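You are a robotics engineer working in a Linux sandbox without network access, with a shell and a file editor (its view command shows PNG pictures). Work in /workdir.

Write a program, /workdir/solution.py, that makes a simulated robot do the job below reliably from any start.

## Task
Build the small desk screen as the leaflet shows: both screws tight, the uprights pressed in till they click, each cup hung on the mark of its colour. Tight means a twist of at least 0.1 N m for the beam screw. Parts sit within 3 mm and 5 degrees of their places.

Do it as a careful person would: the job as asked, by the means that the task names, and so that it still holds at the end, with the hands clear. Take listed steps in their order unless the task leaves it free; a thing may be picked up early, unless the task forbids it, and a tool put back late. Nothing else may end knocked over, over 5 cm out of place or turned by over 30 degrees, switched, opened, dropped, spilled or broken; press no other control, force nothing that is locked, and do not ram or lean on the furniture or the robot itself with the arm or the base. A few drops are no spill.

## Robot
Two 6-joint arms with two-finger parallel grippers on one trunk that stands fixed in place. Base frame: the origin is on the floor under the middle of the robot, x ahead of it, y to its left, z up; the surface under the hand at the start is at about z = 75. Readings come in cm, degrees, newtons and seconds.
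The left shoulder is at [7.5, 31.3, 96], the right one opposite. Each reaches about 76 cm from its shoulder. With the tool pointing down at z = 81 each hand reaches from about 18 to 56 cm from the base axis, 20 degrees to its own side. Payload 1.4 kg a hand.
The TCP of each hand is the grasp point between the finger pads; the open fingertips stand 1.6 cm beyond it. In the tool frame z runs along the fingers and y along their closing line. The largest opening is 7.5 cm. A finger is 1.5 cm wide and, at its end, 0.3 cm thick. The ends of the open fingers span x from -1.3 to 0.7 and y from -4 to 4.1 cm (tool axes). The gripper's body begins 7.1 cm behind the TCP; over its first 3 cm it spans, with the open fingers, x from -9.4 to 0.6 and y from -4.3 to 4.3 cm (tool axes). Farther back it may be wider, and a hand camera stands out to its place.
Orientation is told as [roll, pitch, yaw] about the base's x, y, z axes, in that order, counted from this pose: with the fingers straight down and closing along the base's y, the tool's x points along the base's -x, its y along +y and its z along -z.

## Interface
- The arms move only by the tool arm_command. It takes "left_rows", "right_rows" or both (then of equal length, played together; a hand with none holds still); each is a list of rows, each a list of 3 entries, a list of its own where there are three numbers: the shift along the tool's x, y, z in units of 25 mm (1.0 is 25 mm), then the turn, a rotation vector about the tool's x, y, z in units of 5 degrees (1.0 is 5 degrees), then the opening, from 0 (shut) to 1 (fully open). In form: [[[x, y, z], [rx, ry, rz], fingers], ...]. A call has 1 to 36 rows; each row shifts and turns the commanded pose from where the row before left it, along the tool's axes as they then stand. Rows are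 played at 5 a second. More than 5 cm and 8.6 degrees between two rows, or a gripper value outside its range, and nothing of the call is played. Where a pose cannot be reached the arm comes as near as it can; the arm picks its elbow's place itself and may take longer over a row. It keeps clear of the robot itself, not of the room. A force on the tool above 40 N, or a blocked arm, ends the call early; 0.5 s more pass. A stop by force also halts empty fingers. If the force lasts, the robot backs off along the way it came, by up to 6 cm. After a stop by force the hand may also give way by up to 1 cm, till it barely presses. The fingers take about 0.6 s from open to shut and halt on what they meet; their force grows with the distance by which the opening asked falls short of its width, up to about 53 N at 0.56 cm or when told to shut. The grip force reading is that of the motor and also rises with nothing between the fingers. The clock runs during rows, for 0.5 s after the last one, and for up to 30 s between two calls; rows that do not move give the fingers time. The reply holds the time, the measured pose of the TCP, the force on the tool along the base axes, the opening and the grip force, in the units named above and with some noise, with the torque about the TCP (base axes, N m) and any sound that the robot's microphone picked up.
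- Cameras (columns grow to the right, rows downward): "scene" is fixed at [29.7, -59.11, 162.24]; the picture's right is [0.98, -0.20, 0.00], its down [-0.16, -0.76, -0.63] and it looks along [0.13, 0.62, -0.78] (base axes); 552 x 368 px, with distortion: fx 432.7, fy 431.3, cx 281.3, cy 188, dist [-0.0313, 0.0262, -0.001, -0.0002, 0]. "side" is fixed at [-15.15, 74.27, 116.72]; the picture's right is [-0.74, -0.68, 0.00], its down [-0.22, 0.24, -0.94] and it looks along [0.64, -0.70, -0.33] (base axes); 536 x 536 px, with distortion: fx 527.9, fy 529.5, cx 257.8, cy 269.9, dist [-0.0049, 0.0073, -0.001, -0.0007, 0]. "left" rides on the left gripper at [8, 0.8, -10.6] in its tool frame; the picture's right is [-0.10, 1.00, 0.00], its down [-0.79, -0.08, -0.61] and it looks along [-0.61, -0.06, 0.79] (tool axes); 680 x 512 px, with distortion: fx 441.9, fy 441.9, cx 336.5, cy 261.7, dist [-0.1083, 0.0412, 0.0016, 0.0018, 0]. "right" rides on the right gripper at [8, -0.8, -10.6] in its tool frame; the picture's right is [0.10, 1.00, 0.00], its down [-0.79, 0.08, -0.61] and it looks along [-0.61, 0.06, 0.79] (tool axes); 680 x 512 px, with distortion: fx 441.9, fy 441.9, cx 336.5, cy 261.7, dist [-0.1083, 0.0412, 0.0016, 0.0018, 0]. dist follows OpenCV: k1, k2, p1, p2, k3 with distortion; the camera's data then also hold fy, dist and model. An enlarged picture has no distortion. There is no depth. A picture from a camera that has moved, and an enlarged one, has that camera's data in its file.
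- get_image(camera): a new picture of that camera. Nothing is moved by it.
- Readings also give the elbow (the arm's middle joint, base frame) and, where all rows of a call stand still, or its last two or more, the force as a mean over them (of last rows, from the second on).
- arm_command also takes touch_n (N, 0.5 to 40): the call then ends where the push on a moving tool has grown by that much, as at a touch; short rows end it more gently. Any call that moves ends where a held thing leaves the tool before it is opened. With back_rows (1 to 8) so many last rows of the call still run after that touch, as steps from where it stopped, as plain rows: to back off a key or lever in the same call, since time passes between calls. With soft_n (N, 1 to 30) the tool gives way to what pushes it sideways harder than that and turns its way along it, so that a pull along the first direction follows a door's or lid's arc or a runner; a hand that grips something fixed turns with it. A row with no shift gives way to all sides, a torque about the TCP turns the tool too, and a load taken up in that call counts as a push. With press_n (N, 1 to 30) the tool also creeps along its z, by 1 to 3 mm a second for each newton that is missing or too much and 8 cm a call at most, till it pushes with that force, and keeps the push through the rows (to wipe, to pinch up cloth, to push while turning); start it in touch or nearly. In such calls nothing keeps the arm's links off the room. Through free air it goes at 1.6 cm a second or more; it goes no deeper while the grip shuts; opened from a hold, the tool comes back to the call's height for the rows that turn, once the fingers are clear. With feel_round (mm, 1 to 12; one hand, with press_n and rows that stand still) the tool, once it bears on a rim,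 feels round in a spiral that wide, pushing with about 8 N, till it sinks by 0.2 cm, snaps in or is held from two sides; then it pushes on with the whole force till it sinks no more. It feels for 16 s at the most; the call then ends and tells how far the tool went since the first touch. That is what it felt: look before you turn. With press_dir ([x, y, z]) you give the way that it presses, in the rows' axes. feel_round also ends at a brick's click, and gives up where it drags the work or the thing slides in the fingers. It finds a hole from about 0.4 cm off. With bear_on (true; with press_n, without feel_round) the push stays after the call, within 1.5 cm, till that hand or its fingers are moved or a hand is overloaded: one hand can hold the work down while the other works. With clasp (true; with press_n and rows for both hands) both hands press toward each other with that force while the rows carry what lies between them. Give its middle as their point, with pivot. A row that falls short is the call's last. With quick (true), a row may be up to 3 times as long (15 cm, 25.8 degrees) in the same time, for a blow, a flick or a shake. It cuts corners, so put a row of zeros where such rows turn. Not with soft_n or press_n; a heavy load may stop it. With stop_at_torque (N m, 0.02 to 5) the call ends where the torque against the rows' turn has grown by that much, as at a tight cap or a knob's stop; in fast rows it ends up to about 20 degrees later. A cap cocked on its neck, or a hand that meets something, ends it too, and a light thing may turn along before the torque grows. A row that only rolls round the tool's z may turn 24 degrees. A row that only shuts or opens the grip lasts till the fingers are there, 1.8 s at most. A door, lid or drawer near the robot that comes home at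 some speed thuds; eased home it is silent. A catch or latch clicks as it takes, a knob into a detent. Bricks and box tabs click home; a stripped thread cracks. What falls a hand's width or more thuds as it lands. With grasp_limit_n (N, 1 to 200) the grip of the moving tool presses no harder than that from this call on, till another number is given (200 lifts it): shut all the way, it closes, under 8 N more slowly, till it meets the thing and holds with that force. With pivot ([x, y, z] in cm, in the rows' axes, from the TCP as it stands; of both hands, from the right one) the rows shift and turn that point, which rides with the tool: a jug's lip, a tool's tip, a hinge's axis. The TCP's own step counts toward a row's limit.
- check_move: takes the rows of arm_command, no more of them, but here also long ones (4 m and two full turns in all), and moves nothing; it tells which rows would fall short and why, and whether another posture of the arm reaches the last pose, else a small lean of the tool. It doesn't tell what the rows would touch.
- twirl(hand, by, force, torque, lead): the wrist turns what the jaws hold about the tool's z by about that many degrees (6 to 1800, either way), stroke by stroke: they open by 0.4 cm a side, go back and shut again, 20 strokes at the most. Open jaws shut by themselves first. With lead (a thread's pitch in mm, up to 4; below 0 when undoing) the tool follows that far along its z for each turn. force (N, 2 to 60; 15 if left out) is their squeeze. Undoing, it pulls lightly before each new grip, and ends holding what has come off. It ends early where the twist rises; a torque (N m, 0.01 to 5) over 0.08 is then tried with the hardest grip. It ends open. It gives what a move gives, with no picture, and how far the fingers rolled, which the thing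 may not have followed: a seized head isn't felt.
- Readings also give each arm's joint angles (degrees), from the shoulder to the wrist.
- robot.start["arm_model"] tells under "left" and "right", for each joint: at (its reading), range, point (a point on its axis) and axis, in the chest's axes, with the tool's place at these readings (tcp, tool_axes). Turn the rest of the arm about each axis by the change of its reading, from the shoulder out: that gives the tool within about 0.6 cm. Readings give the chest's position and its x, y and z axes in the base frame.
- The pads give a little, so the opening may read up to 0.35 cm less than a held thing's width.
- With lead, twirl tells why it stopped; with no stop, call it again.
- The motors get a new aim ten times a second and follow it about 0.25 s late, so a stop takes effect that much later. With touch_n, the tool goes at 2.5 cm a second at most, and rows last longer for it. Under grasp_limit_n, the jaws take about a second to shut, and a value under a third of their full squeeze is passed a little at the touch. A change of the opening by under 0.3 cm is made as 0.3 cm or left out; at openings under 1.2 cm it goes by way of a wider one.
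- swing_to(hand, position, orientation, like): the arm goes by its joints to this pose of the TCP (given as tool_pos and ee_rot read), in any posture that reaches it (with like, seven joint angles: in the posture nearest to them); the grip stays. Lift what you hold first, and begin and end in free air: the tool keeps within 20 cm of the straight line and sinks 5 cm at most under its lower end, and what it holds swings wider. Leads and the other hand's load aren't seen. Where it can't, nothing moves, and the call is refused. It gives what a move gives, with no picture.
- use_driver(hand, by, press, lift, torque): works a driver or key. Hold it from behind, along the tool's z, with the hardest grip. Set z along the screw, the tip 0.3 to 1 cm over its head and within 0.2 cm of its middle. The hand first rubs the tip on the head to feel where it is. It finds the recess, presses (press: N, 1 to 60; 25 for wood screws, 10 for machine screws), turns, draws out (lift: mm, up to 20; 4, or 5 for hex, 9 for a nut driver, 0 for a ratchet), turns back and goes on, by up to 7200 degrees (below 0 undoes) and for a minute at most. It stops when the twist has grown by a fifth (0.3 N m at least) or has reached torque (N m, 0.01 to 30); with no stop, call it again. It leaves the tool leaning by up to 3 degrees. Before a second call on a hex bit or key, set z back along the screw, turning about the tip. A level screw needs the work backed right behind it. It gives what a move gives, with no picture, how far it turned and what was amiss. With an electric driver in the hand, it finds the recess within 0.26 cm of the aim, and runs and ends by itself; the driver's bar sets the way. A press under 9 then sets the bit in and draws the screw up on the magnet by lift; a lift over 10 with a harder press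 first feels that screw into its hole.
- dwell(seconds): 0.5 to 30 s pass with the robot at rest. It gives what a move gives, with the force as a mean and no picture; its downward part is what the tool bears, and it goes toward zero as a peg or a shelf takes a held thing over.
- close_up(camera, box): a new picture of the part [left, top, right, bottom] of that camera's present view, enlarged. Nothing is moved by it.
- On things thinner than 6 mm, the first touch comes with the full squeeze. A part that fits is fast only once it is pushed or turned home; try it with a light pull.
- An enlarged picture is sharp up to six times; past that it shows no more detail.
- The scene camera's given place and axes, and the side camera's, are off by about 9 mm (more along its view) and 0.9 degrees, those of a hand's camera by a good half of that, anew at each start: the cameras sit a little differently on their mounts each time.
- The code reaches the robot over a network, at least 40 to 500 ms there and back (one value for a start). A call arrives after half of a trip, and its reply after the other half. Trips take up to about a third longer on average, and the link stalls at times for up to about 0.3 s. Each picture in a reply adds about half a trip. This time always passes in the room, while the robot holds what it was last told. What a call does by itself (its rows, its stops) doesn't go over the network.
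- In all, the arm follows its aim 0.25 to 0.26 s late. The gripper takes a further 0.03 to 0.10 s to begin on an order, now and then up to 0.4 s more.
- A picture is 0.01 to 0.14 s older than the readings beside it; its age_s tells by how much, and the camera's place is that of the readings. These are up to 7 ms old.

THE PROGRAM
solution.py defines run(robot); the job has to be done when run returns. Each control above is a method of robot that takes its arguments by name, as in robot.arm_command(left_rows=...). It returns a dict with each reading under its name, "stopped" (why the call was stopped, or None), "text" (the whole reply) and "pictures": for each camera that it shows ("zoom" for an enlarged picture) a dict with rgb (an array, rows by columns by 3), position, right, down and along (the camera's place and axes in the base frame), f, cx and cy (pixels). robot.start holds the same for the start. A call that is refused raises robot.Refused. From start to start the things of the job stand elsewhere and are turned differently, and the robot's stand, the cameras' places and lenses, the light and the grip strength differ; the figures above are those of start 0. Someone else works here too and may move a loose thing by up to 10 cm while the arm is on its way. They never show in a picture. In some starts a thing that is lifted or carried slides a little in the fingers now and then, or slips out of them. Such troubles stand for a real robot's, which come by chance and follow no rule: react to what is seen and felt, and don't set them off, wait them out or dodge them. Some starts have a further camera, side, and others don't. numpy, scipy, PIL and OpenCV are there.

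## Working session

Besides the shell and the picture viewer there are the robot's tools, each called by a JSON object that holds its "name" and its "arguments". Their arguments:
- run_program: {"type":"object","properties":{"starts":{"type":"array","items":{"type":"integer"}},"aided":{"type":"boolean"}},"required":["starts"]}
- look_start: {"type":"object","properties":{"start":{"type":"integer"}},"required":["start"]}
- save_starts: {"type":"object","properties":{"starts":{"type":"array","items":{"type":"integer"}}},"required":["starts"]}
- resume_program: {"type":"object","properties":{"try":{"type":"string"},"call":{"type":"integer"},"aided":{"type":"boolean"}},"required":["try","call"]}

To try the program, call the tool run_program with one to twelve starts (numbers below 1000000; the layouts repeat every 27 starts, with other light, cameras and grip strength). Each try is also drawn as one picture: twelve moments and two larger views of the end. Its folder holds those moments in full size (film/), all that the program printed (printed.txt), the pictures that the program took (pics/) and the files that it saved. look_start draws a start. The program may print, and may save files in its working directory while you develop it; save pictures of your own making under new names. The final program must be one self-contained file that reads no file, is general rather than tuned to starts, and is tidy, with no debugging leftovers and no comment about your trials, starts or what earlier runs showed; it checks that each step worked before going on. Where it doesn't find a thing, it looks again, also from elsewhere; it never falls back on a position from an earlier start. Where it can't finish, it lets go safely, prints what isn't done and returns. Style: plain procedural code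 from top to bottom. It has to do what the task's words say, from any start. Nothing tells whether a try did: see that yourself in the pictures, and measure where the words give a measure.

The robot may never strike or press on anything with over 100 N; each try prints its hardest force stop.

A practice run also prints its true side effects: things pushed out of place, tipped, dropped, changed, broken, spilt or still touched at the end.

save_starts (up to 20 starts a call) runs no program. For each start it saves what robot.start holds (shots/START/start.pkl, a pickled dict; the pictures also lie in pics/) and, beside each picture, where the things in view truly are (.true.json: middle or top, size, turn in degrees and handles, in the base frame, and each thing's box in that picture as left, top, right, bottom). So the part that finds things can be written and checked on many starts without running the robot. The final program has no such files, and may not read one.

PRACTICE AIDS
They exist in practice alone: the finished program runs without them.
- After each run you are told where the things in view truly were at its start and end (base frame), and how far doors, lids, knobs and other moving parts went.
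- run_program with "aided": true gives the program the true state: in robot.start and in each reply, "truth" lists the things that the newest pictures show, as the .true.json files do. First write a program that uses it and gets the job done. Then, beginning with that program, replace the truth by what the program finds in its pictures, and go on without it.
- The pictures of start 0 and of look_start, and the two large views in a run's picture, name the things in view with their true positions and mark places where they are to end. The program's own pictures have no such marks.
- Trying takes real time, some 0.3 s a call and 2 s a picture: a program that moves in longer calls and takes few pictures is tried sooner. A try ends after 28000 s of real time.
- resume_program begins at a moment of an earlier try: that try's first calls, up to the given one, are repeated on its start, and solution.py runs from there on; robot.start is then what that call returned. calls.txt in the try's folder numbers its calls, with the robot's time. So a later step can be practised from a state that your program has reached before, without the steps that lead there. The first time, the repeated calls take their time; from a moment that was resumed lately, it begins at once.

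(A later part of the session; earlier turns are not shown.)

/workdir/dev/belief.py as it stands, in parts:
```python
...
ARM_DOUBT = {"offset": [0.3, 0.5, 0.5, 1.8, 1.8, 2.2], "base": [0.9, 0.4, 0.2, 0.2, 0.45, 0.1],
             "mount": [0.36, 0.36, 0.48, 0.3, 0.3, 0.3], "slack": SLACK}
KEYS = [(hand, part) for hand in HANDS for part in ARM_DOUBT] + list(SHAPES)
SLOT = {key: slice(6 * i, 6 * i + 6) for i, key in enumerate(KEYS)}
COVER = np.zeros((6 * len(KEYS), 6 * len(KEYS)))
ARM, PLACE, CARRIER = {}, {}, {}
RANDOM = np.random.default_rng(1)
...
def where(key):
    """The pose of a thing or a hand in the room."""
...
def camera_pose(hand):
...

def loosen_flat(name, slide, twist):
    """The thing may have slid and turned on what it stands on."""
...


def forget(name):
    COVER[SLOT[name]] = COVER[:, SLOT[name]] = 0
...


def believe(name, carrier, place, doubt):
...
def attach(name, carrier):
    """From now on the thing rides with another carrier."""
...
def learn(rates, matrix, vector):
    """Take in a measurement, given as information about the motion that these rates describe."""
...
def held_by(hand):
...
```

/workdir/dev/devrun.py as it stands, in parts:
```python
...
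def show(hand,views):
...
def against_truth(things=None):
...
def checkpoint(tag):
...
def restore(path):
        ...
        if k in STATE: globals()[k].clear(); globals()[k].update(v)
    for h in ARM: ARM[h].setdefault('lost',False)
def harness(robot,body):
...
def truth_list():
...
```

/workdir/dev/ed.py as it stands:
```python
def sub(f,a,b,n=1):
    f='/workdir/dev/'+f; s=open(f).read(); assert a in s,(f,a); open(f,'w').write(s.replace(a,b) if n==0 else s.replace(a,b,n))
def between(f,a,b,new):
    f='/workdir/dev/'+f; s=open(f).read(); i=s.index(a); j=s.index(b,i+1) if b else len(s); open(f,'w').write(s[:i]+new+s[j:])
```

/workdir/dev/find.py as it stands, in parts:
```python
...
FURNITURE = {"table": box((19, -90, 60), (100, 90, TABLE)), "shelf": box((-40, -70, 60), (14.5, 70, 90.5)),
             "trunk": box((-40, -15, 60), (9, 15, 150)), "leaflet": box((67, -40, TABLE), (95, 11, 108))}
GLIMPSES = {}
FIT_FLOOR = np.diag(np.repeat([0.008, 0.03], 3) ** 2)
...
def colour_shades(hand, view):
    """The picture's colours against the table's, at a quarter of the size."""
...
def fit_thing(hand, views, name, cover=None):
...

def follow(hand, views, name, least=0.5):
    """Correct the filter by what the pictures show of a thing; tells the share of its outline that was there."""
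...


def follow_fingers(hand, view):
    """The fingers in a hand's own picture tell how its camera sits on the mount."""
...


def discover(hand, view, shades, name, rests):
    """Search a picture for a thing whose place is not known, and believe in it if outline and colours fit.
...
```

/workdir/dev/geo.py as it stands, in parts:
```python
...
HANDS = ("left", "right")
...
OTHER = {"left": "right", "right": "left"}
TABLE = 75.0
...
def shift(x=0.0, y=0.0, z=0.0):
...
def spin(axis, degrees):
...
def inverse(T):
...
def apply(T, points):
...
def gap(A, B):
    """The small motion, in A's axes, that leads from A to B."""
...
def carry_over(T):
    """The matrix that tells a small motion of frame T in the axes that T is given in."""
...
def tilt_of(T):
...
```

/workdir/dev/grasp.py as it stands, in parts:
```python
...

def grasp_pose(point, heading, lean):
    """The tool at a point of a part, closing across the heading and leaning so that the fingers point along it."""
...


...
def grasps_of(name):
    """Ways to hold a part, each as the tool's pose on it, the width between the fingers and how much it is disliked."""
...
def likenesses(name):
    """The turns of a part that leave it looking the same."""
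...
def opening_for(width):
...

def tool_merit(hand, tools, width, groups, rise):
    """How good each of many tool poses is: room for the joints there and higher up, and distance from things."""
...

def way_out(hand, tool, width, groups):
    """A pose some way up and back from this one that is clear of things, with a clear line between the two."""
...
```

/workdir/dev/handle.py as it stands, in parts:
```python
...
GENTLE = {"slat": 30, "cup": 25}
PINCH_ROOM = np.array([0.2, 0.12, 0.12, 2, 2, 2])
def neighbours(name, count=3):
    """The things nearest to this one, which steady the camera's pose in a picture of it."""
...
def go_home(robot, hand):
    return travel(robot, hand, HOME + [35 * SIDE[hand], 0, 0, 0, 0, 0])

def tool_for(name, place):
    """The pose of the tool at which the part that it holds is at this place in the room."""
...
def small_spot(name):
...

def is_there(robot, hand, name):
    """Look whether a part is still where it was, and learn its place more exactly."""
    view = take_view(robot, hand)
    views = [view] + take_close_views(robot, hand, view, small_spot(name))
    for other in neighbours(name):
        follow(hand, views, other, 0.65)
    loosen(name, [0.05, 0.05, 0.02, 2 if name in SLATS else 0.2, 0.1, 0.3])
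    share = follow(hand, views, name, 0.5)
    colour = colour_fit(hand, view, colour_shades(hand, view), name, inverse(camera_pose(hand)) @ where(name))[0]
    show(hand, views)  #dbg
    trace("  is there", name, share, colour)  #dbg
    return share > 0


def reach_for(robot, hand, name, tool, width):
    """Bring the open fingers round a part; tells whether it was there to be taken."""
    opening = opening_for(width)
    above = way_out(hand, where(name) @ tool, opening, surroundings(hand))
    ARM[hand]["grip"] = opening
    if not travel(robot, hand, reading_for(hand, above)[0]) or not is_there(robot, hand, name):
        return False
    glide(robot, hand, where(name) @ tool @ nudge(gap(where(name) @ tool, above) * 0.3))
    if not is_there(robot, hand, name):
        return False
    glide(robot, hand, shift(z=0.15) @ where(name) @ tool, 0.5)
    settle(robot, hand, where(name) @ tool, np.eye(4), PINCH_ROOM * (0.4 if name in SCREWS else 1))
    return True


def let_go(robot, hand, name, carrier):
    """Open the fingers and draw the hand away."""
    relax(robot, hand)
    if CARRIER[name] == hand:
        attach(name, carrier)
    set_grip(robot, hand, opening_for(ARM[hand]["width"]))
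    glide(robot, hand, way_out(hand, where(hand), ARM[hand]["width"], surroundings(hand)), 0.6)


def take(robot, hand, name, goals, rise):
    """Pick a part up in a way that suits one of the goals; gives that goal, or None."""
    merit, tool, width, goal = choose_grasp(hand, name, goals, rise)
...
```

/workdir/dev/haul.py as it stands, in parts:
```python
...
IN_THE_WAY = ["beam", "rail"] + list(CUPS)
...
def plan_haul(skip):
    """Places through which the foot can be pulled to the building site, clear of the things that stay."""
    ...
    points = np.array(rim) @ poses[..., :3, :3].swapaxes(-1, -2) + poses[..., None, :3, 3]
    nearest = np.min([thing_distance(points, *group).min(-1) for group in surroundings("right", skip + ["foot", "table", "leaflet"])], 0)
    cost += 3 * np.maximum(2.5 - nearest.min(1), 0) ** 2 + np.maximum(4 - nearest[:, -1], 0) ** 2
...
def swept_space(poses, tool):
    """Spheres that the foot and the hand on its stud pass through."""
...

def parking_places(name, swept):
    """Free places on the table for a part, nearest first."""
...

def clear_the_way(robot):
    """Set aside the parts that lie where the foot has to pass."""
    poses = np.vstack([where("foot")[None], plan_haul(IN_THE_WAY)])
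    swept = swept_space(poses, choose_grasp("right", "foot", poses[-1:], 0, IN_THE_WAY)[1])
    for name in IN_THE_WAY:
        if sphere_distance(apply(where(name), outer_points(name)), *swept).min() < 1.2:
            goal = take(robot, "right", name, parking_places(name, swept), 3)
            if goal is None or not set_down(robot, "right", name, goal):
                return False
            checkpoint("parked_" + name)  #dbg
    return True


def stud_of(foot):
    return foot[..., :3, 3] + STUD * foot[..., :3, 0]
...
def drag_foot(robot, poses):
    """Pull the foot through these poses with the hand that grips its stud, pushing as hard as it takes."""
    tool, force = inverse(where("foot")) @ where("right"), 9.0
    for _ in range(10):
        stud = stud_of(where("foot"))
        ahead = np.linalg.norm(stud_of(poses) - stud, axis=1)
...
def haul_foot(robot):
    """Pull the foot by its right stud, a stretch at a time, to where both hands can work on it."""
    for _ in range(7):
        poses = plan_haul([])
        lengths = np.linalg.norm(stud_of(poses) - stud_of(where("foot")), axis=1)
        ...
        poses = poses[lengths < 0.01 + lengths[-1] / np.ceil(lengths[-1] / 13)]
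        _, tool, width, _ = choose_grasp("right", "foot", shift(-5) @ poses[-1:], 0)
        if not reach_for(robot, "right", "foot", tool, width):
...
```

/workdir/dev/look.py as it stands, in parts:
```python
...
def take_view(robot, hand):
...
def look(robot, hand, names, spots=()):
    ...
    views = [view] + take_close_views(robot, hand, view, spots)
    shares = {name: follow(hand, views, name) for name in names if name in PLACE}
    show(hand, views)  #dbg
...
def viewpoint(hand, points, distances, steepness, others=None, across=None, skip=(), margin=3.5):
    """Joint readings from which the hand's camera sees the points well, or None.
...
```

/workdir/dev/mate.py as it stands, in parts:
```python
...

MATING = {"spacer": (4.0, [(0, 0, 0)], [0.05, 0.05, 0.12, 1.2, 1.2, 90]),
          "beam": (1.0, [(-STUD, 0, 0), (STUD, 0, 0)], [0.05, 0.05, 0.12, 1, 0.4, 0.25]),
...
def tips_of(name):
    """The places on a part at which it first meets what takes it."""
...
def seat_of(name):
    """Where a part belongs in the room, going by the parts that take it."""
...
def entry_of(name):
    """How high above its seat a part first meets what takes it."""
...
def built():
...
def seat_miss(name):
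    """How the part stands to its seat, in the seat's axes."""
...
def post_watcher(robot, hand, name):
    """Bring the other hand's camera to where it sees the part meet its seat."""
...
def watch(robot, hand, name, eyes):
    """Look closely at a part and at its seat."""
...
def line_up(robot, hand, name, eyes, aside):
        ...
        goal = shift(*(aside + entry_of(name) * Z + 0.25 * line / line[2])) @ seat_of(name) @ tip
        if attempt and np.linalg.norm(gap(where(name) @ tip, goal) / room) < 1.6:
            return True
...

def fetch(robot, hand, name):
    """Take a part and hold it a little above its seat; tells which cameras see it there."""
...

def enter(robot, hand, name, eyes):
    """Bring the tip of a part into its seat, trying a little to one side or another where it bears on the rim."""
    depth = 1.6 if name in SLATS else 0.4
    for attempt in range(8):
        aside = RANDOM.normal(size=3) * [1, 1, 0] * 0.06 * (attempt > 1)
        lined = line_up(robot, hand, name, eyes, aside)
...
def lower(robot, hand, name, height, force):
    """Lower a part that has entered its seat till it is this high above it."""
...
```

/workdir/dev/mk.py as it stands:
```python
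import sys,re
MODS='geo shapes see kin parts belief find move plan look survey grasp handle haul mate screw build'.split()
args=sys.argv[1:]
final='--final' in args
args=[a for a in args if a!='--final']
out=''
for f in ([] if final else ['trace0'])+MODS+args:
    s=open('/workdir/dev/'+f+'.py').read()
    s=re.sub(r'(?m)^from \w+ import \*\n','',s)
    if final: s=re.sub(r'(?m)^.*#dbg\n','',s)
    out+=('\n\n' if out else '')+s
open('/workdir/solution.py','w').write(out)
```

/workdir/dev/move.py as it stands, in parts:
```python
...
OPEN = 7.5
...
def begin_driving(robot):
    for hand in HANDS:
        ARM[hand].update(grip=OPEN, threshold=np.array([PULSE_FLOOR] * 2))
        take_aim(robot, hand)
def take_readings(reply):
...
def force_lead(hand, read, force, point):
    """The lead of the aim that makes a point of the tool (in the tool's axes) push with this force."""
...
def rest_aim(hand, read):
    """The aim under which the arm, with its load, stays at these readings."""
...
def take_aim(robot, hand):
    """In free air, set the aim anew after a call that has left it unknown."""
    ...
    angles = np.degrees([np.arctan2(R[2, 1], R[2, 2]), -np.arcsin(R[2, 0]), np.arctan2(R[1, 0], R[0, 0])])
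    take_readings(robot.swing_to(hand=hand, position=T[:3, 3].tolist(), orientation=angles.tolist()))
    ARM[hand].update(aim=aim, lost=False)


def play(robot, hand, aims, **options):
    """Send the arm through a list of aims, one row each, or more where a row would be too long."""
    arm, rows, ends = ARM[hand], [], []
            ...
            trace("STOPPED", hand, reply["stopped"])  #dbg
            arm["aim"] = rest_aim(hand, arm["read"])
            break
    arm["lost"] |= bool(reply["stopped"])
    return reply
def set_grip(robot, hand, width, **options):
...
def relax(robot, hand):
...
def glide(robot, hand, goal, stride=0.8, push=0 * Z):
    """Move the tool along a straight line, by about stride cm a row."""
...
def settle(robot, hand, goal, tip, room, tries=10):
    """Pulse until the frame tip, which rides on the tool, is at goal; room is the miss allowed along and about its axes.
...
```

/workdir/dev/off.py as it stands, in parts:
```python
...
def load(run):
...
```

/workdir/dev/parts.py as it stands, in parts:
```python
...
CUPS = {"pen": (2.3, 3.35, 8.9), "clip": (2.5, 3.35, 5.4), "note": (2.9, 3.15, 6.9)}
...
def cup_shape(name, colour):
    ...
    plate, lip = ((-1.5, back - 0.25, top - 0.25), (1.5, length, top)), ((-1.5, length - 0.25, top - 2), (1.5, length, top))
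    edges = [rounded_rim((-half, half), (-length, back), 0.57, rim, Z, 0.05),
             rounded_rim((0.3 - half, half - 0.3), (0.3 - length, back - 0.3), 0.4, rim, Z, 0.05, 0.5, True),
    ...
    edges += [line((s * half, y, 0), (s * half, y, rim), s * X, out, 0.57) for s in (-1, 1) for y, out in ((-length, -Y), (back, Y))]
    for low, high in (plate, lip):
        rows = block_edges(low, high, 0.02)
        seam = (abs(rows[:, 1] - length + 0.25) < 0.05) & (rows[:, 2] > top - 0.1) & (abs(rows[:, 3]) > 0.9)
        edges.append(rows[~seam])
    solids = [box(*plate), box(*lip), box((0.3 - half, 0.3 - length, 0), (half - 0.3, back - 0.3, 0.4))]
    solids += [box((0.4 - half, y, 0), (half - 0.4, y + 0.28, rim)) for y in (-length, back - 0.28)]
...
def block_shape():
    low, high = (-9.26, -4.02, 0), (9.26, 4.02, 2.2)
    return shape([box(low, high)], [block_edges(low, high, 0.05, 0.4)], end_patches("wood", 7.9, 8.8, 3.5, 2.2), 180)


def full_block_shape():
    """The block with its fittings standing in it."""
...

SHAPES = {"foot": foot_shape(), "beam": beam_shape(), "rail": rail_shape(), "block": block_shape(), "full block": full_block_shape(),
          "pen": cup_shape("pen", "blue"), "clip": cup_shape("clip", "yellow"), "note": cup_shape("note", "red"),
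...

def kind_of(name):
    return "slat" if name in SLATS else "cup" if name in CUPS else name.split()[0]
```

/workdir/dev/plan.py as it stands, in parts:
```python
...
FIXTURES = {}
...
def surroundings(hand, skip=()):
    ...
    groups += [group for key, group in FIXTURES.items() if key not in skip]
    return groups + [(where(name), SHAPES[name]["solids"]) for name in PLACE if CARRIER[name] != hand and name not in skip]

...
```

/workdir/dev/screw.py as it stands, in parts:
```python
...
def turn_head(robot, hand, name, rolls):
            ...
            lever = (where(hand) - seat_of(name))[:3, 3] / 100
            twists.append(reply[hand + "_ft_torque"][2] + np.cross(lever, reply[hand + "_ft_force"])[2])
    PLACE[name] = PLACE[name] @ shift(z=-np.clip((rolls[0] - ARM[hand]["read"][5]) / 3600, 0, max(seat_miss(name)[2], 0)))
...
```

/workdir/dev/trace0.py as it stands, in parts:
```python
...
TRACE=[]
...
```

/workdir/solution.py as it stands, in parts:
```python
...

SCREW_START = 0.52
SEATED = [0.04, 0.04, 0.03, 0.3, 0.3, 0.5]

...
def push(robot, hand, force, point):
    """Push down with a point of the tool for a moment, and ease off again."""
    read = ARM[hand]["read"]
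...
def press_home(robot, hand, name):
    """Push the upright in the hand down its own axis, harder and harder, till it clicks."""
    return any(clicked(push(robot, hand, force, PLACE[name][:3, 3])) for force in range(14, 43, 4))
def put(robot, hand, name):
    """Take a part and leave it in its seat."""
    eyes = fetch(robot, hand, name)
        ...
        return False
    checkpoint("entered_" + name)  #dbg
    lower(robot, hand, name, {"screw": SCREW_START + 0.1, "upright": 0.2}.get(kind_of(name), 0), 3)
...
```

View /tmp/g.png

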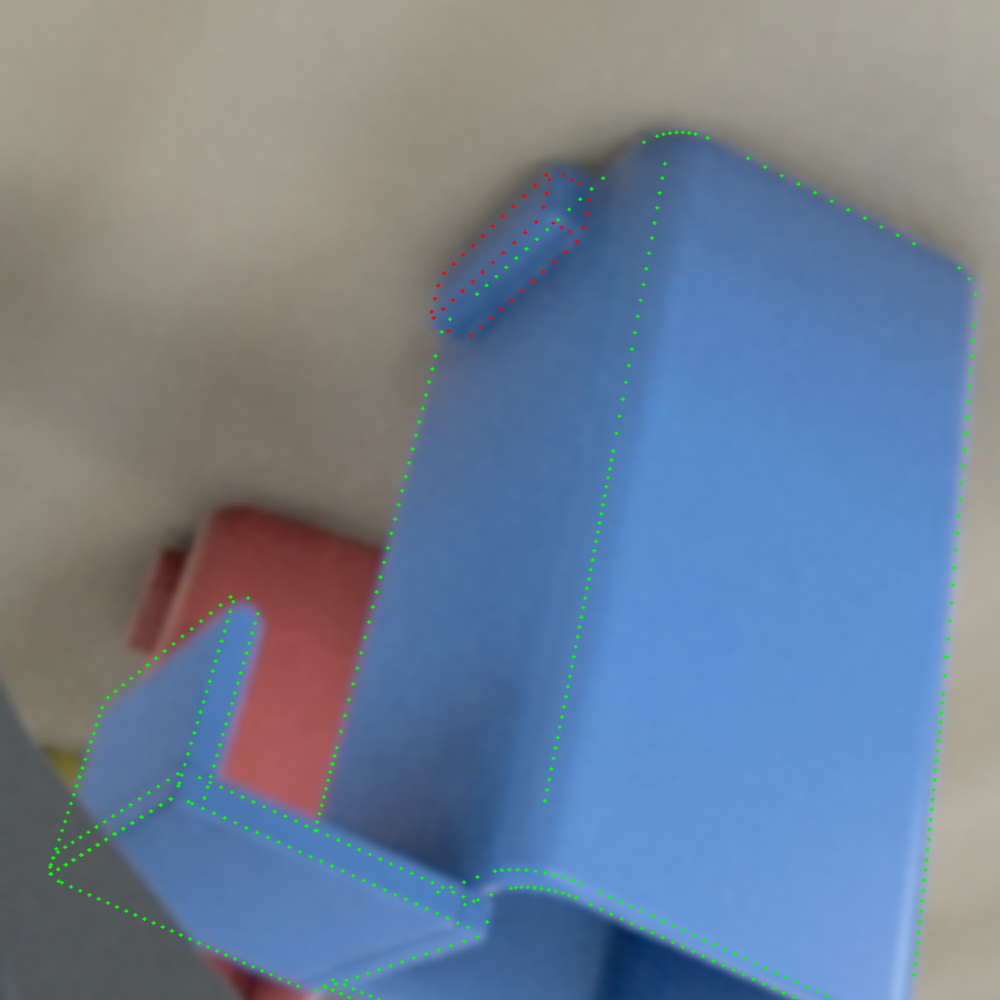

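```bash
cd /workdir/dev; python3 - <<'E'
import json,glob,numpy as np
for nm in ('cross screwdriver','slat rest','fittings block'):
    out=[]
    for st in range(20):
        for f in glob.glob(f'/workdir/shots/{st}/pics/*.true.json'):
            t=[t for t in json.load(open(f))['things'] if t['name']==nm]
            if t: out.append((*t[0]['centre'][:2],t[0]['yaw'])); sz=t[0]['size']; break
    o=np.array(out); print(nm,len(o),o.min(0),o.max(0),sz)
    if 'screw' in nm: print(o.round().astype(int).tolist())
names=set()
for f in glob.glob('/workdir/shots/*/pics/*.true.json'): names|={t['name'] for t in json.load(open(f))['things']}
print(names)
E
grep -rh "STOPPED\|heard" /workdir/runs/*/trace.txt | sed 's/[0-9.]\+/N/g' | cut -c1-220 | sort | uniq -c | sort -rn | head
```

```text
cross screwdriver 1 [ 63.9 -29.4 -81. ] [ 63.9 -29.4 -81. ] [20.4, 3.4, 3.1]
[[64, -29, -81]]
slat rest 20 [  28.7   26.2 -111. ] [ 37.9  32.4 -78. ] [20.0, 11.0, 2.0]
fittings block 3 [ 49.7  30.  -94. ] [ 50.7  34.5 -87. ] [18.5, 8.0, 2.2]
{'screen foot', 'fittings block', 'note cup', 'cross screwdriver', 'top rail', 'round spacer', 'felt slat', 'slat rest', 'short beam', 'pen cup', 'clip cup', 'beam screw', 'grooved upright'}
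      9 STOPPED right stopped in row N (right hand): the arm was blocked; the commanded pose is now the measured one
      9 STOPPED left stopped in row N (left hand): the torque grew by the amount asked; the commanded pose is now the measured one
      3 STOPPED left stopped in row N (left hand): the held thing left the tool; the commanded pose is now the measured one
      3 REPLY N arm_command heard: snap
      2 STOPPED left stopped in row N (left hand): the arm was blocked; the commanded pose is now the measured one
      1 STOPPED left stopped in row N (left hand): the force on the tool passed its limit at N N (the readings are from after the stop); the commanded pose is now the measured one
```

```bash
cd /workdir/dev; python3 - <<'E'
from ed import *
# ---- parts
sub('parts.py','''    for low, high in (plate, lip):
''','''    for low, high in (plate, lip, bumper):
''')
sub('parts.py','''    edges = [rounded_rim((-half, half), (-length, back), 0.57, rim''','''    bumper = (-1.15, back, 0.3), (1.15, back + 0.5, 1)
    edges = [rounded_rim((-half, half), (-length, back), 0.57, rim''')
sub('parts.py','solids = [box(*plate), box(*lip), box((0.3','solids = [box(*plate), box(*lip), box(*bumper), box((0.3')
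between('parts.py','def full_block_shape','SHAPES = ','')
sub('parts.py',', "full block": full_block_shape(),',',')
sub('parts.py','''def kind_of(name):''','''def group_shape(base, riders):
    """The shape of a thing together with the parts that stand on it, each at its offset."""
    members = [(SHAPES[name], np.array(offset)) for name, offset in {base: (0, 0, 0), **riders}.items()]
    solids = [box(low + offset, high + offset) for part, offset in members for low, high, _ in part["solids"]]
    patches = SHAPES[base]["patches"][:1] + [(colour, spots + offset, 0.5) for part, offset in members[1:]
                                             for colour, spots, _ in part["patches"][:1] if np.ptp(spots) > 2]
    return shape(solids, [part["edges"] + np.r_[offset, np.zeros(12)] for part, offset in members], patches)


def kind_of(name):''')
sub('parts.py','return shape([box(low, high)], [block_edges(low, high, 0.05, 0.4)], end_patches("wood", 7.9, 8.8, 3.5, 2.2), 180)','return shape([box(low, high)], [block_edges(low, high, 0.05, 0.4)], [patch("wood", (1.5, -3.5, 2.2), (8.8, 3.5, 2.2))], 180)')
sub('belief.py','for part in ARM_DOUBT] + list(SHAPES)','for part in ARM_DOUBT] + list(SHAPES) + ["group"]')
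sub('find.py','''"leaflet": box((67, -40, TABLE), (95, 11, 108))}''','''"leaflet": box((67, -40, TABLE), (95, 11, 108)),
             "screwdriver": box((60, -44, TABLE), (70, -12, 78.3))}''')
sub('haul.py','["foot", "table", "leaflet"]','["foot", "table", "leaflet", "screwdriver"]')
# ---- follow with slip
between('find.py','def follow(hand','def follow_fingers','''def follow(hand, views, name, least=0.5, slip=None):
    """Correct the filter by what the pictures show of a thing; tells the share of its outline that was there.

    If the thing may have slipped, slip is the covariance of that, and a clearly better fit within it is taken.
    """
    fit = fit_thing(hand, views, name)
    if slip is not None and (fit["share"] < 0.8 or fit["surprise"] > 20):
        wide = fit_thing(hand, views, name, fit["rates"] @ COVER @ fit["rates"].T + FIT_FLOOR + slip)
        if wide["share"] > max(0.6, 0.12 + fit["share"] * (fit["surprise"] < 40)):
            trace("  SLIPPED", name, fit["share"], fit["surprise"], wide["share"], gap(inverse(camera_pose(hand)) @ where(name), wide["pose"]))  #dbg
            COVER[SLOT[name], SLOT[name]] += slip
            fit = wide
    good = fit["count"] >= 12 and fit["share"] >= least and fit["surprise"] < 40
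    trace("   follow", hand, name, fit["count"], fit["share"], fit["surprise"], gap(inverse(camera_pose(hand)) @ where(name), fit["pose"]), "" if good else "REJECT") if fit["count"] else 0  #dbg
    if good:
        learn(fit["rates"], fit["matrix"], fit["vector"])
    return fit["share"] if good else 0.0


''')
between('belief.py','def loosen_flat','def forget','''def flat_slip(name, slide, twist):
    """The covariance of a thing's sliding and turning on what it stands on."""
    spread = np.kron(np.eye(2), where(name)[:3, :3].T) * [slide, slide, 0.01, 0.02, 0.02, twist]
    return spread @ spread.T


def grip_slip(name, slide, twist):
    """The covariance of a thing's sliding and turning between the fingers."""
    spread = carry_over(inverse(PLACE[name])) * [slide, slide / 5, slide, twist / 3, twist, twist / 5]
    return spread @ spread.T


def loosen_flat(name, slide, twist):
    COVER[SLOT[name], SLOT[name]] += flat_slip(name, slide, twist)


''')
sub('look.py','''    shares = {name: follow(hand, views, name) for name in names if name in PLACE}''',
'''    shares = {name: follow(hand, views, name, 0.5, grip_slip(name, 0.6, 5) if CARRIER[name] in HANDS else None) for name in names}''')
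sub('move.py','''    take_readings(robot.swing_to(hand=hand, position=T[:3, 3].tolist(), orientation=angles.tolist()))
    ARM[hand].update(aim=aim, lost=False)''','''    try:
        take_readings(robot.swing_to(hand=hand, position=T[:3, 3].tolist(), orientation=angles.tolist()))
        ARM[hand].update(aim=aim, lost=False)
    except robot.Refused:
        trace("REFUSED swing", hand, aim)  #dbg
        ARM[hand].update(aim=ARM[hand].get("aim", aim), lost=False)''')
E
cat > survey.py <<'E'
from look import *
# ---------------------------------------------------------------- looking for things

LAID_OUT = ["foot", "beam", "rail", *CUPS, *SLATS[::-1], *SPACERS, "group"]
ZONES = [("left", 58, 5), ("right", 38, -14), ("left", 60, 33), ("right", 52, -20), ("left", 35, 30)]
TUMBLES = {"spacer": [(X, 0), (X, 90)], "screw": [(X, 83)], "upright": [(X, 90), (Y, 90)], "slat": [(X, 90), (X, 0)],
           "beam": [(X, 0), (X, 90)], "rail": [(X, 0), (X, 90), (X, -90), (X, 180)], "cup": [(X, 0), (X, 90), (Y, 90), (Y, -90)]}


def lying_ways(name):
    """The ways in which a part can come to lie on the bare table."""
    turns = [spin(*tumble) for tumble in TUMBLES.get(kind_of(name), [(X, 0)])]
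    edges = SHAPES[name]["edges"]
    return [shift(z=TABLE - (apply(T, edges[:, :3])[:, 2] - edges[:, 12] * edges[:, 6:9].any(1)).min()) @ T for T in turns]


def search_from(robot, hand, points, distances, wanted, across=None):
    """Look at these points of the table, follow the known things there and search for the wanted ones."""
    goal = viewpoint(hand, points, distances, 55, across=across, margin=2.2)
    if goal is None or not travel(robot, hand, goal):
        return
    view = take_view(robot, hand)
    for name in list(PLACE):
        follow(hand, [view], name, 0.65)
    shades = colour_shades(hand, view)
    for name, ways in wanted.items():
        if name not in PLACE:
            discover(hand, view, shades, name, ways)
    show(hand, [view])  #dbg


def zone_points(x, y, depth=9, width=21):
    return [(x + a * depth, y + b * width, TABLE + 2) for a, b in product((-1, 0, 1), repeat=2)]


def nearer_hand(point):
    hand = "left" if point[1] > 0 else "right"
    return OTHER[hand] if held_by(hand) else hand


def seek(robot, wanted, zones, rounds=3):
    """Search the zones for things, given with the ways they may lie, and look closer at whatever was only glimpsed."""
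    GLIMPSES.clear()
    for number, (hand, points) in enumerate(rounds * zones):
        if all(name in PLACE for name in wanted):
            break
        search_from(robot, hand, points, (30, 60), wanted, None if number < len(zones) else RANDOM.normal(size=3))
        for name in list(wanted) * ((number + 1) % len(zones) == 0):
            for _, place in sorted(GLIMPSES.pop(name, []), key=lambda glimpse: -glimpse[0])[:2]:
                if name not in PLACE:
                    points = apply(place, 1.15 * outer_points(name))
                    search_from(robot, nearer_hand(place[:3, 3]), points[RANDOM.integers(len(points), size=24)], (22, 55), wanted)
    return all(name in PLACE for name in wanted)


def ungroup(base, riders):
    """Tell a thing and the parts that ride on it apart."""
    believe(base, "group", np.eye(4), np.zeros(6))
    attach(base, None)
    forget("group")
    for name, place in riders.items():
        believe(name, base, place, [0.05, 0.05, 0.03, 1, 1, 2] if base == "block" else [0.04, 0.04, 0.04, 0.3, 0.3, 0.3])


def table_zones():
    return [(hand, zone_points(x, y)) for hand, x, y in ZONES]


def survey(robot):
    """Find all the parts, keeping above whatever may stand on the table."""
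    FIXTURES["unseen"] = (np.eye(4), [box((24, -55, TABLE), (80, 60, 93))])
    for hand in HANDS:
        set_grip(robot, hand, 5)
        follow_fingers(hand, take_view(robot, hand))
        set_grip(robot, hand, 0.5)
    SHAPES["group"] = group_shape("block", FITTINGS)
    if not seek(robot, {name: [shift(z=TABLE + 0.6 * (name in SLATS))] for name in LAID_OUT}, table_zones()):
        return False
    ungroup("block", {name: shift(*offset) for name, offset in FITTINGS.items()})
    FIXTURES["rest"] = (sorted(map(where, SLATS), key=lambda T: T[0, 3])[1], REST)
    del FIXTURES["unseen"]
    return True


def find_again(robot, name):
    """Search for a thing that is no longer where it was, together with what rides on it; first near that place."""
    last = where(name)
    riders = {other: PLACE[other] for other in PLACE if CARRIER[other] == name}
    ways = [shift(z=last[2, 3])] * (CARRIER[name] is None and tilt_of(last) < 8)
    ways += [way for way in lying_ways(name) if not ways or name != "foot" and abs(way - ways[0]).max() > 0.2]
    top = max(apply(where(other), outer_points(other))[:, 2].max() for other in [name, *riders])
    points = apply(last, outer_points(name))
    low, high = points.min(0) - 10, points.max(0) + 10
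    FIXTURES["unseen"] = (np.eye(4), [box(low, (*high[:2], top if CARRIER[name] is None else TABLE + 7))])
    for other in [*riders, name]:
        forget(other)
    target = "group" if riders else name
    if riders:
        SHAPES["group"] = group_shape(name, {other: place[:3, 3] for other, place in riders.items()})
    near = zone_points(*last[:2, 3], *(high - low)[:2] / 3)
    zones = [(hand, near) for hand in (nearer_hand(last[:3, 3]), nearer_hand(last[:3, 3] + 20 * Y))]
    trace("FIND AGAIN", name, last[:3, 3])  #dbg
    for hand in HANDS:
        set_grip(robot, hand, 0.5)
    found = seek(robot, {target: ways}, zones[:1], 2) or seek(robot, {target: ways}, zones[1:] + table_zones(), 2)
    if found and riders:
        ungroup(name, riders)
    del FIXTURES["unseen"]
    trace("FOUND", name, found, *([where(name)[:3, 3], tilt_of(where(name)), against_truth()] if found else []))  #dbg
    return found
E
```

```text
(no output)
```

```bash
cd /workdir/dev; python3 - <<'E'
from ed import *
between('grasp.py','def tool_merit','def way_out','''def joint_merit(hand, tools, rise):
    """The joint readings at each of many tool poses, and how good the room of the joints is there and higher up."""
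    reads, room = reading_for(hand, tools)
    room = np.minimum(room, reading_for(hand, shift(z=rise) @ tools)[1] + 2)
    return reads, np.minimum(room, 16) / 2 - 4 * np.maximum(5 - room, 0)


def tool_merit(hand, tools, widths, groups, rise):
    """How good each of many tool poses is, for the joints and for the distance from things."""
    reads, merit = joint_merit(hand, tools, rise)
    widths = np.broadcast_to(widths, merit.shape)
    for width in np.unique(widths[merit > -20]):
        these = (merit > -20) & (widths == width)
        merit[these] += 20 * np.minimum(clearance(hand, reads[these], opening_for(width), groups, others=[]) - 0.05, 0)
    return merit


def choose_grasp(hand, name, goals, rise, skip=()):
    """The best way for a hand to take a part that is to end at one of the goals."""
    tools, widths, dislike = grasps_of(name)
    first = tool_merit(hand, where(name) @ tools, widths, surroundings(hand, skip), 4)
    good = np.argsort(dislike - first)[:max(12, 600 // len(goals))]
    second = tool_merit(hand, goals[:, None] @ tools[good], widths[good], surroundings(hand, [name, *skip]), rise)
    worst = np.minimum(first[good], second)
    merit = worst + 0.2 * (first[good] + second) - dislike[good] - 10 * (worst < WORKABLE)
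    goal, way = np.unravel_index(merit.argmax(), merit.shape)
    trace("  grasp", hand, name, "merit", merit.max(), first[good[way]], second[goal, way], "at", tools[good[way]][:3, 3], "lean", tilt_of(tools[good[way]] @ pose(DOWN)), widths[good[way]])  #dbg
    return {"hand": hand, "tool": tools[good[way]], "width": widths[good[way]], "goal": goals[goal],
            "merit": merit.max(), "workable": worst[goal, way] >= WORKABLE}


def best_grasp(name, goals, rise):
    return max((choose_grasp(hand, name, goals, rise) for hand in HANDS), key=lambda grasp: grasp["merit"])


def free_places(name, ways, swept):
    """Places on the table where a part may be put down, out of the swept spheres, and how much each is disliked."""
    here, points = where(name), outer_points(name)
    places = np.c_[RANDOM.uniform((23, -50), (60, 55), (4000, 2)), RANDOM.normal(size=4000) * RANDOM.choice([12, 90], 4000)]
    poses = np.array(ways)[RANDOM.integers(len(ways), size=4000)]
    poses = flat_poses(places + [0, 0, yaw_of(here)]) @ poses
    points = points[RANDOM.permutation(len(points))[:70]] @ poses[:, :3, :3].swapaxes(1, 2) + poses[:, None, :3, 3]
    groups = surroundings(None, [name, "table"])
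    nearest = np.min([thing_distance(points, *group).min(-1) for group in groups], 0)
    if swept:
        nearest = np.minimum(nearest, sphere_distance(points[:, ::2], swept[0][::5], swept[1][::5]).min(1) - 1)
    cost = np.hypot(*(places[:, :2] - here[:2, 3]).T) / 12 + np.maximum(5 - nearest, 0) + np.maximum(23 - points[..., 0].min(1), 0)
    free = (nearest > 1.8) & (points[..., 0].min(1) > 20.5) & (points[..., 1].min(1) > -58)
    return poses[free], cost[free]


def handy_grasps(hand, name, place, groups, rise):
    """A few good grasps of a part at this place, as tool poses and widths."""
    tools, widths, dislike = grasps_of(name)
    merit = tool_merit(hand, place @ tools, widths, groups, rise)
    good = np.flatnonzero(merit > WORKABLE + 1)
    good = good[np.argsort(dislike[good] - merit[good] + RANDOM.normal(size=len(good)))[:30]]
    return tools[good], widths[good]


def choose_stopover(name, ways, seat, rise, swept=None, skip=()):
    """A place on the table to which a part can be brought now, and from which it can later go to its seat."""
    poses, cost = free_places(name, ways, swept)
    poses, cost = poses[np.argsort(cost)[:500]], np.sort(cost)[:500]
    turned = likenesses(name)[::9 if name in SPACERS + SCREWS else 1]
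    legs = [[(hand, *handy_grasps(hand, name, where(name), surroundings(hand), 4)) for hand in HANDS],
            [(hand, *handy_grasps(hand, name, seat, surroundings(hand, [name, *skip]), rise)) for hand in HANDS]]
    legs = [[(hand, np.vstack(turned[:, None] @ tools), np.tile(widths, len(turned))) for hand, tools, widths in leg if len(tools)] for leg in legs]
    if not len(poses) or not all(legs):
        return None
    merit = np.min([np.max([joint_merit(hand, poses[:, None] @ tools, 4)[1].max(1) for hand, tools, _ in leg], 0) for leg in legs], 0)
    best = np.argsort(cost - merit)[:25]
    merit = np.min([np.max([tool_merit(hand, poses[best, None] @ tools, widths, surroundings(hand, [name]), 4).max(1)
                            for hand, tools, widths in leg], 0) for leg in legs], 0)
    choice = np.argmax(merit - cost[best] - 10 * (merit < WORKABLE))
    trace("  stopover", name, poses[best[choice]][:3, 3], yaw_of(poses[best[choice]]), "merit", merit[choice], "cost", cost[best[choice]], len(poses))  #dbg
    return poses[best[choice]] if merit[choice] >= WORKABLE else None


''')
sub('grasp.py','def grasp_pose','WORKABLE = 1.0\n\n\ndef grasp_pose')
sub('grasp.py','part\n\n\nWORKABLE','part\n\nWORKABLE')
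sub('plan.py','for name in PLACE if CARRIER[name] != hand and name not in skip]','for name in PLACE if name not in skip and not (hand and CARRIER[name] == hand)]')

between('handle.py','def is_there',None,'''def is_there(robot, hand, name):
    """Look whether a thing is still where it was, and learn its place more exactly."""
    view = take_view(robot, hand)
    views = [view] + take_close_views(robot, hand, view, small_spot(name))
    for other in neighbours(name):
        follow(hand, views, other, 0.65)
    loosen(name, [0.05, 0.05, 0.02, 2 if name in SLATS else 0.2, 0.1, 0.3])
    share = follow(hand, views, name, 0.55, None if CARRIER[name] else flat_slip(name, 0.8, 4))
    show(hand, views)  #dbg
    trace("  is there", name, share)  #dbg
    return share > 0


def draw_back(robot, hand):
    glide(robot, hand, way_out(hand, where(hand), ARM[hand]["width"], surroundings(hand)), 0.6)


def inspect(robot, name):
    """Look at a thing from up to two good viewpoints; tells whether it is there."""
    points = apply(where(name), 1.15 * outer_points(name))
    for across in (None, RANDOM.normal(size=3)):
        hand = nearer_hand(points.mean(0))
        goal = viewpoint(hand, points[RANDOM.integers(len(points), size=24)], (20, 55), 50, across=across, skip=[name])
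        if goal is not None and travel(robot, hand, goal) and is_there(robot, hand, name):
            return True
    return False


def relocate(robot, name):
    """Make sure where a thing is that was not seen in its place; tells whether it is known again."""
    for thing in (CARRIER[name], name):
        if thing and not inspect(robot, thing):
            return find_again(robot, thing)
    return True


def reach_for(robot, name, grasp):
    """Bring the open fingers round a thing; tells whether that went as planned."""
    hand, tool, opening = grasp["hand"], grasp["tool"], opening_for(grasp["width"])
    go_home(robot, OTHER[hand])
    before = where(name)
    above = gap(before @ tool, way_out(hand, before @ tool, opening, surroundings(hand)))
    ARM[hand]["grip"] = opening
    if not travel(robot, hand, reading_for(hand, before @ tool @ nudge(above))[0]):
        return False
    for part in (1, 0.3):
        if part < 1 or np.linalg.norm(gap(where(hand), where(name) @ tool @ nudge(above))[:3]) > 1.5:
            glide(robot, hand, where(name) @ tool @ nudge(above * part))
        if not is_there(robot, hand, name):
            glide(robot, hand, where(name) @ tool @ nudge(above))
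            relocate(robot, name)
            return False
    glide(robot, hand, shift(z=0.15) @ where(name) @ tool, 0.5)
    settle(robot, hand, where(name) @ tool, np.eye(4), PINCH_ROOM * (0.4 if name in SCREWS else 1))
    return True


def let_go(robot, hand, name, carrier):
    """Open the fingers and draw the hand away."""
    relax(robot, hand)
    if CARRIER[name] == hand:
        attach(name, carrier)
    set_grip(robot, hand, opening_for(ARM[hand]["held"]), grasp_limit_n=200)
    draw_back(robot, hand)


def grip(robot, name, grasp):
    """Shut the fingers on a thing; tells whether they stopped at its width."""
    hand = grasp["hand"]
    set_grip(robot, hand, 0, grasp_limit_n=GENTLE.get(kind_of(name), 200))
    play(robot, hand, [ARM[hand]["aim"]] * 3)
    ARM[hand].update(held=grasp["width"], dropped=False)
    trace("  gripped", name, ARM[hand]["width"], grasp["width"], gap(where(name) @ grasp["tool"], where(hand)))  #dbg
    return abs(ARM[hand]["width"] - grasp["width"] + 0.15) < 0.5


def still_held(robot, hand, name):
    """Check that a part is in the hand yet, and search for it if it has slipped out."""
    if not ARM[hand]["dropped"] and ARM[hand]["width"] > ARM[hand]["held"] - 0.7:
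        return True
    trace("DROPPED", name, ARM[hand]["width"], where(name)[:3, 3], truth_list())  #dbg
    checkpoint("dropped_" + name)  #dbg
    take_aim(robot, hand)
    find_again(robot, name)
    return False


def take(robot, name, grasp):
    """Pick a part up; tells whether it is in the hand."""
    hand = grasp["hand"]
    if not reach_for(robot, name, grasp):
        return False
    if not grip(robot, name, grasp):
        let_go(robot, hand, name, None)
        relocate(robot, name)
        return False
    attach(name, hand)
    loosen(name, [0.12, 0.12, 0.08, 3 if name in SLATS else 1.5, 1.5, 1.5])
    glide(robot, hand, shift(z=1.5) @ where(hand), 0.4)
    glide(robot, hand, shift(z=2.5) @ where(hand), 0.6)
    if not still_held(robot, hand, name):
        return False
    look(robot, hand, [name], small_spot(name))
    trace("  in hand", name, gap(inverse(grasp["tool"]), PLACE[name]), ARM[hand]["width"])  #dbg
    return True


def carry(robot, hand, name, place):
    """Carry the part in the hand through free air to this place; tells whether it got there."""
    for _ in range(3):
        arrived = travel(robot, hand, reading_for(hand, tool_for(name, place))[0])
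        if not still_held(robot, hand, name):
            return False
        COVER[SLOT[name], SLOT[name]] += grip_slip(name, 0.12, 1)
        if arrived:
            return True
    return False


def set_down(robot, hand, name, place):
    """Carry a part to a place on the table and leave it there."""
    if not carry(robot, hand, name, shift(z=3) @ place):
        return False
    look(robot, hand, [name])
    glide(robot, hand, tool_for(name, shift(z=-0.3) @ place), 0.4)
    let_go(robot, hand, name, None)
    loosen(name, [0.3, 0.3, 0.3, 2, 2, 2])
    suppose(name, None, place, np.where(np.tile(abs(place[2, :3]) > 0.9, 2), [0.01] * 3 + [90] * 3, [9] * 3 + [0.02] * 3))
    return is_there(robot, hand, name) or relocate(robot, name)


def put_aside(robot, hand):
    """Put down whatever the hand still holds, at the nearest free place that it reaches."""
    name = held_by(hand)
    if name:
        poses, cost = free_places(name, lying_ways(name), None)
        merit = tool_merit(hand, poses @ inverse(PLACE[name]), ARM[hand]["held"], surroundings(hand), 4) - cost
        for choice in np.argsort(-merit)[:3]:
            if held_by(hand):
                set_down(robot, hand, name, poses[choice])


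def move_part(robot, name, place):
    """Bring a part to another place on the table, if one was found."""
    grasp = place is not None and best_grasp(name, place @ likenesses(name), 4)
    return bool(grasp) and grasp["workable"] and take(robot, name, grasp) and set_down(robot, grasp["hand"], name, grasp["goal"])
''')
sub('move.py','''            arm["aim"] = rest_aim(hand, arm["read"])
            break''','''            arm["aim"] = rest_aim(hand, arm["read"])
            arm["dropped"] |= "left the tool" in reply["stopped"]
            break''')
sub('move.py','ARM[hand].update(grip=OPEN, threshold','ARM[hand].update(grip=OPEN, held=0, dropped=False, threshold')
sub('handle.py','''    return travel(robot, hand, HOME + [35 * SIDE[hand], 0, 0, 0, 0, 0])''','''    home = HOME + [35 * SIDE[hand], 0, 0, 0, 0, 0]
    return joint_distance(ARM[hand]["read"], home) < 3 or travel(robot, hand, home)''')
sub('devrun.py',"for h in ARM: ARM[h].setdefault('lost',False)","for h in ARM: ARM[h].setdefault('lost',False); ARM[h].setdefault('dropped',False); ARM[h].setdefault('held',0)")

between('haul.py','def parking_places','def stud_of','''def clear_the_way(robot):
    """Set aside the parts that lie where the foot has to pass."""
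    poses = np.vstack([where("foot")[None], plan_haul(IN_THE_WAY)])
    swept = swept_space(poses, choose_grasp("right", "foot", poses[-1:], 0, IN_THE_WAY)["tool"])
    for name in 3 * IN_THE_WAY:
        if name in PLACE and sphere_distance(apply(where(name), outer_points(name)), *swept).min() < 1.2:
            move_part(robot, name, choose_stopover(name, lying_ways(name)[:1], poses[-1] @ SEATS[name], 3, swept, list(PLACE)))
            for hand in HANDS:
                put_aside(robot, hand)
            checkpoint("parked_" + name)  #dbg


''')
between('haul.py','''        _, tool, width, _ = choose_grasp("right", "foot", shift(-5)''',None,'''        grasp = choose_grasp("right", "foot", shift(-5) @ poses[-1:], 0)
        if reach_for(robot, "foot", grasp):
            if grip(robot, "foot", grasp):
                drag_foot(robot, poses)
            let_go(robot, "right", "foot", None)
            loosen_flat("foot", 0.5, 2)
            if not is_there(robot, "right", "foot"):
                relocate(robot, "foot")
        if "foot" not in PLACE:
            break
    return False
''')
sub('haul.py','for _ in range(7):\n        poses = plan_haul','for _ in range(10):\n        poses = plan_haul')
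between('mate.py','def fetch','def enter','''def fetch(robot, name):
    """Take a part in a way that suits its seat, by way of another place if need be; gives the hand that holds it."""
    seat, rise = seat_of(name) @ shift(z=SCREW_START * (name in SCREWS)), entry_of(name) + 2
    grasp = best_grasp(name, seat @ likenesses(name), rise)
    if not grasp["workable"]:
        move_part(robot, name, choose_stopover(name, lying_ways(name), seat, rise))
    elif take(robot, name, grasp):
        relabel(name, inverse(grasp["goal"]) @ seat)
        return grasp["hand"]
    return None


def present(robot, hand, name):
    """Hold a part a little above its seat; tells which cameras see it there."""
    staging = shift(0, -2, entry_of(name) + 0.7) if name in CUPS else shift(z=entry_of(name) + 2)
    if not carry(robot, hand, name, seat_of(name) @ staging):
        return []
    eyes = [hand] + [OTHER[hand]] * post_watcher(robot, hand, name)
    watch(robot, hand, name, eyes)
    glide(robot, hand, tool_for(name, shift(z=entry_of(name) + 0.5) @ seat_of(name)), 0.4)
    return eyes


''')
sub('mate.py','MATING = {','SCREW_START = 0.52\nMATING = {')
sub('mate.py','''    for attempt in range(8):
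        aside''','''    for attempt in range(6):
        if not still_held(robot, hand, name):
            return False
        aside''')
sub('mate.py','''        if attempt and np.linalg.norm(gap(where(name) @ tip, goal) / room) < 1.6:''','''        if ARM[hand]["dropped"] or attempt and np.linalg.norm(gap(where(name) @ tip, goal) / room) < 1.6:''')
E
cat > build.py <<'E'
from screw import *
# ---------------------------------------------------------------- building the screen


def clicked(reply):
    return any(sound in line for line in reply["text"].split("\n") if line.startswith("heard") for sound in ("snap", "click"))


def push(robot, hand, force, point):
    """Push down with a point of the tool for a moment, and ease off again."""
    read = ARM[hand]["read"]
    rest, lead = rest_aim(hand, read), force_lead(hand, read, -force * Z, point)
    reply = play(robot, hand, [rest + part * lead for part in (0.3, 0.6, 0.85, 1, 1, 1, 1, 0.6, 0.3, 0)])
    trace("PUSH", force, reply[hand + "_ft_force"], ARM[hand]["read"] - read, clicked(reply))  #dbg
    return reply


def press_home(robot, hand, name):
    """Push the upright in the hand down its own axis, harder and harder, till it clicks."""
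    return any(clicked(push(robot, hand, force, PLACE[name][:3, 3])) for force in range(14, 43, 4))


def check_seat(robot, name):
    """Look at a part that was left in its seat; gives how far it is from there."""
    tips = apply(where(name), tips_of(name))
    points = [tip + offset for tip in tips for offset in 2.5 * np.array([X, -X, Y, -Y, Z])]
    span, hand = np.linalg.norm(tips[0] - tips[-1]), "left"
    goal = viewpoint(hand, points, (18 + span / 2, 32 + span), 35, skip=[name], margin=2.5)
    if goal is not None and travel(robot, hand, goal):
        watch(robot, hand, name, [hand])
    return seat_miss(name)


def put(robot, name):
    """Take a part and leave it in its seat."""
    hand = fetch(robot, name)
    eyes = hand and present(robot, hand, name)
    if not eyes or not enter(robot, hand, name, eyes):
        return False
    checkpoint("entered_" + name)  #dbg
    height = SCREW_START * (name in SCREWS)
    lower(robot, hand, name, height + 0.1 * (name in SCREWS + UPRIGHTS), 3)
    watch(robot, hand, name, eyes)
    if name in UPRIGHTS and not press_home(robot, hand, name):
        return False
    go_home(robot, OTHER[hand])
    let_go(robot, hand, name, "foot")
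    loosen(name, [0.15, 0.15, 0.4, 2, 2, 2])
    seat = inverse(where("foot")) @ seat_of(name) @ shift(z=height)
    relabel(name, spin(Z, -gap(seat, PLACE[name])[5] * (name in SPACERS + SCREWS)))
    suppose(name, "foot", seat, [0.03, 0.03, 0.1, 0.5, 0.5, 1] if name in SCREWS else [0.15, 0.1, 0.2, 1, 1, 1])
    if name in SCREWS:
        checkpoint("in_" + name)  #dbg
        return tighten(robot, hand, name)
    if hand != "left":
        go_home(robot, hand)
    trace("CHECK", name, check_seat(robot, name))  #dbg
    return True


def build(robot):
    """Do the job step by step; gives the steps that are left undone."""
    steps = list(SEATS)
    if not survey(robot):
        return ["finding the parts"] + steps
    checkpoint("survey")  #dbg
    clear_the_way(robot)
    if not haul_foot(robot):
        return ["moving the foot within reach"] + steps
    checkpoint("haul")  #dbg
    return assemble(robot, steps)


def assemble(robot, steps):
    for number, name in enumerate(steps):
        trace("=====", name)  #dbg
        for _ in range(5):
            done = name in PLACE and CARRIER[name] != "foot" and put(robot, name)
            trace("PUT", name, done, [r for r in against_truth() if r[0] == name])  #dbg
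            if done:
                break
            for hand in HANDS:
                if held_by(hand):
                    glide(robot, hand, shift(z=entry_of(name) + 2 - min(seat_miss(name)[2], entry_of(name))) @ where(hand), 0.4)
                    put_aside(robot, hand)
        else:
            return steps[number:]
        checkpoint("done_" + name)  #dbg
    return []


def job(robot):
    begin_belief(robot.start)
    begin_driving(robot)
    undone = build(robot)
    for hand in HANDS:
        go_home(robot, hand)
    print("Not done: " + ", ".join(undone) if undone else "The desk screen is built.")
E
cat > x1.py <<'E'
def body(robot):
    restore('/workdir/runs/033_start0/cp_done_rail.pkl')
    trace(assemble(robot,['pen','clip','note']))
    for hand in HANDS: go_home(robot,hand)
def run(robot): harness(robot,body)
E
python3 mk.py devrun x1; python3 -m pyflakes ../solution.py 2>/dev/null | head
python3 - <<'E'
from devrun import *
import time
restore('/workdir/runs/033_start0/cp_done_rail.pkl')
import trace0,sys; TRACE.append(sys.stdout)
for n in CUPS:
    t=time.time(); g=best_grasp(n,seat_of(n)[None],3.75); print(n,g['workable'],time.time()-t)
t=time.time(); P=choose_stopover('pen',lying_ways('pen')[:1],seat_of('pen'),3.75); print(time.time()-t)
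for n in ('pen','screw 1','upright 1','brown slat','rail','spacer 1'): print(n,[round(w[2,3]-75,2) for w in lying_ways(n)])
E
```

```text
  grasp left pen merit -1288.61 -1027.39 -211.18 at [0.00 -3.21 7.20] lean 50.00 0.28
  grasp right pen merit -172.54 -134.01 6.38 at [0.00 -3.21 7.20] lean 40.00 0.28
pen False 0.04857349395751953
  grasp left clip merit -152.77 -105.59 -65.28 at [0.00 -3.21 3.70] lean 40.00 0.28
  grasp right clip merit 8.70 8.00 8.00 at [0.00 -3.21 4.70] lean 30.00 0.28
clip True 0.05237531661987305
  grasp left note merit -403.62 -316.22 -53.30 at [0.00 -3.01 6.20] lean 50.00 0.28
  grasp right note merit 7.99 7.00 8.00 at [0.00 -3.01 6.20] lean 20.00 0.28
note True 0.05678987503051758
  stopover pen [52.50 -45.62 75.00] -114.03 merit 8.00 cost 0.19 500
1.1081469058990479
pen [np.float64(0.0), np.float64(3.35), np.float64(2.3), np.float64(2.3)]
screw 1 [np.float64(0.54)]
upright 1 [np.float64(1.03), np.float64(1.39)]
brown slat [np.float64(0.6), np.float64(0.0)]
rail [np.float64(0.0), np.float64(1.1), np.float64(1.1), np.float64(1.4)]
spacer 1 [np.float64(0.0), np.float64(2.6)]
```

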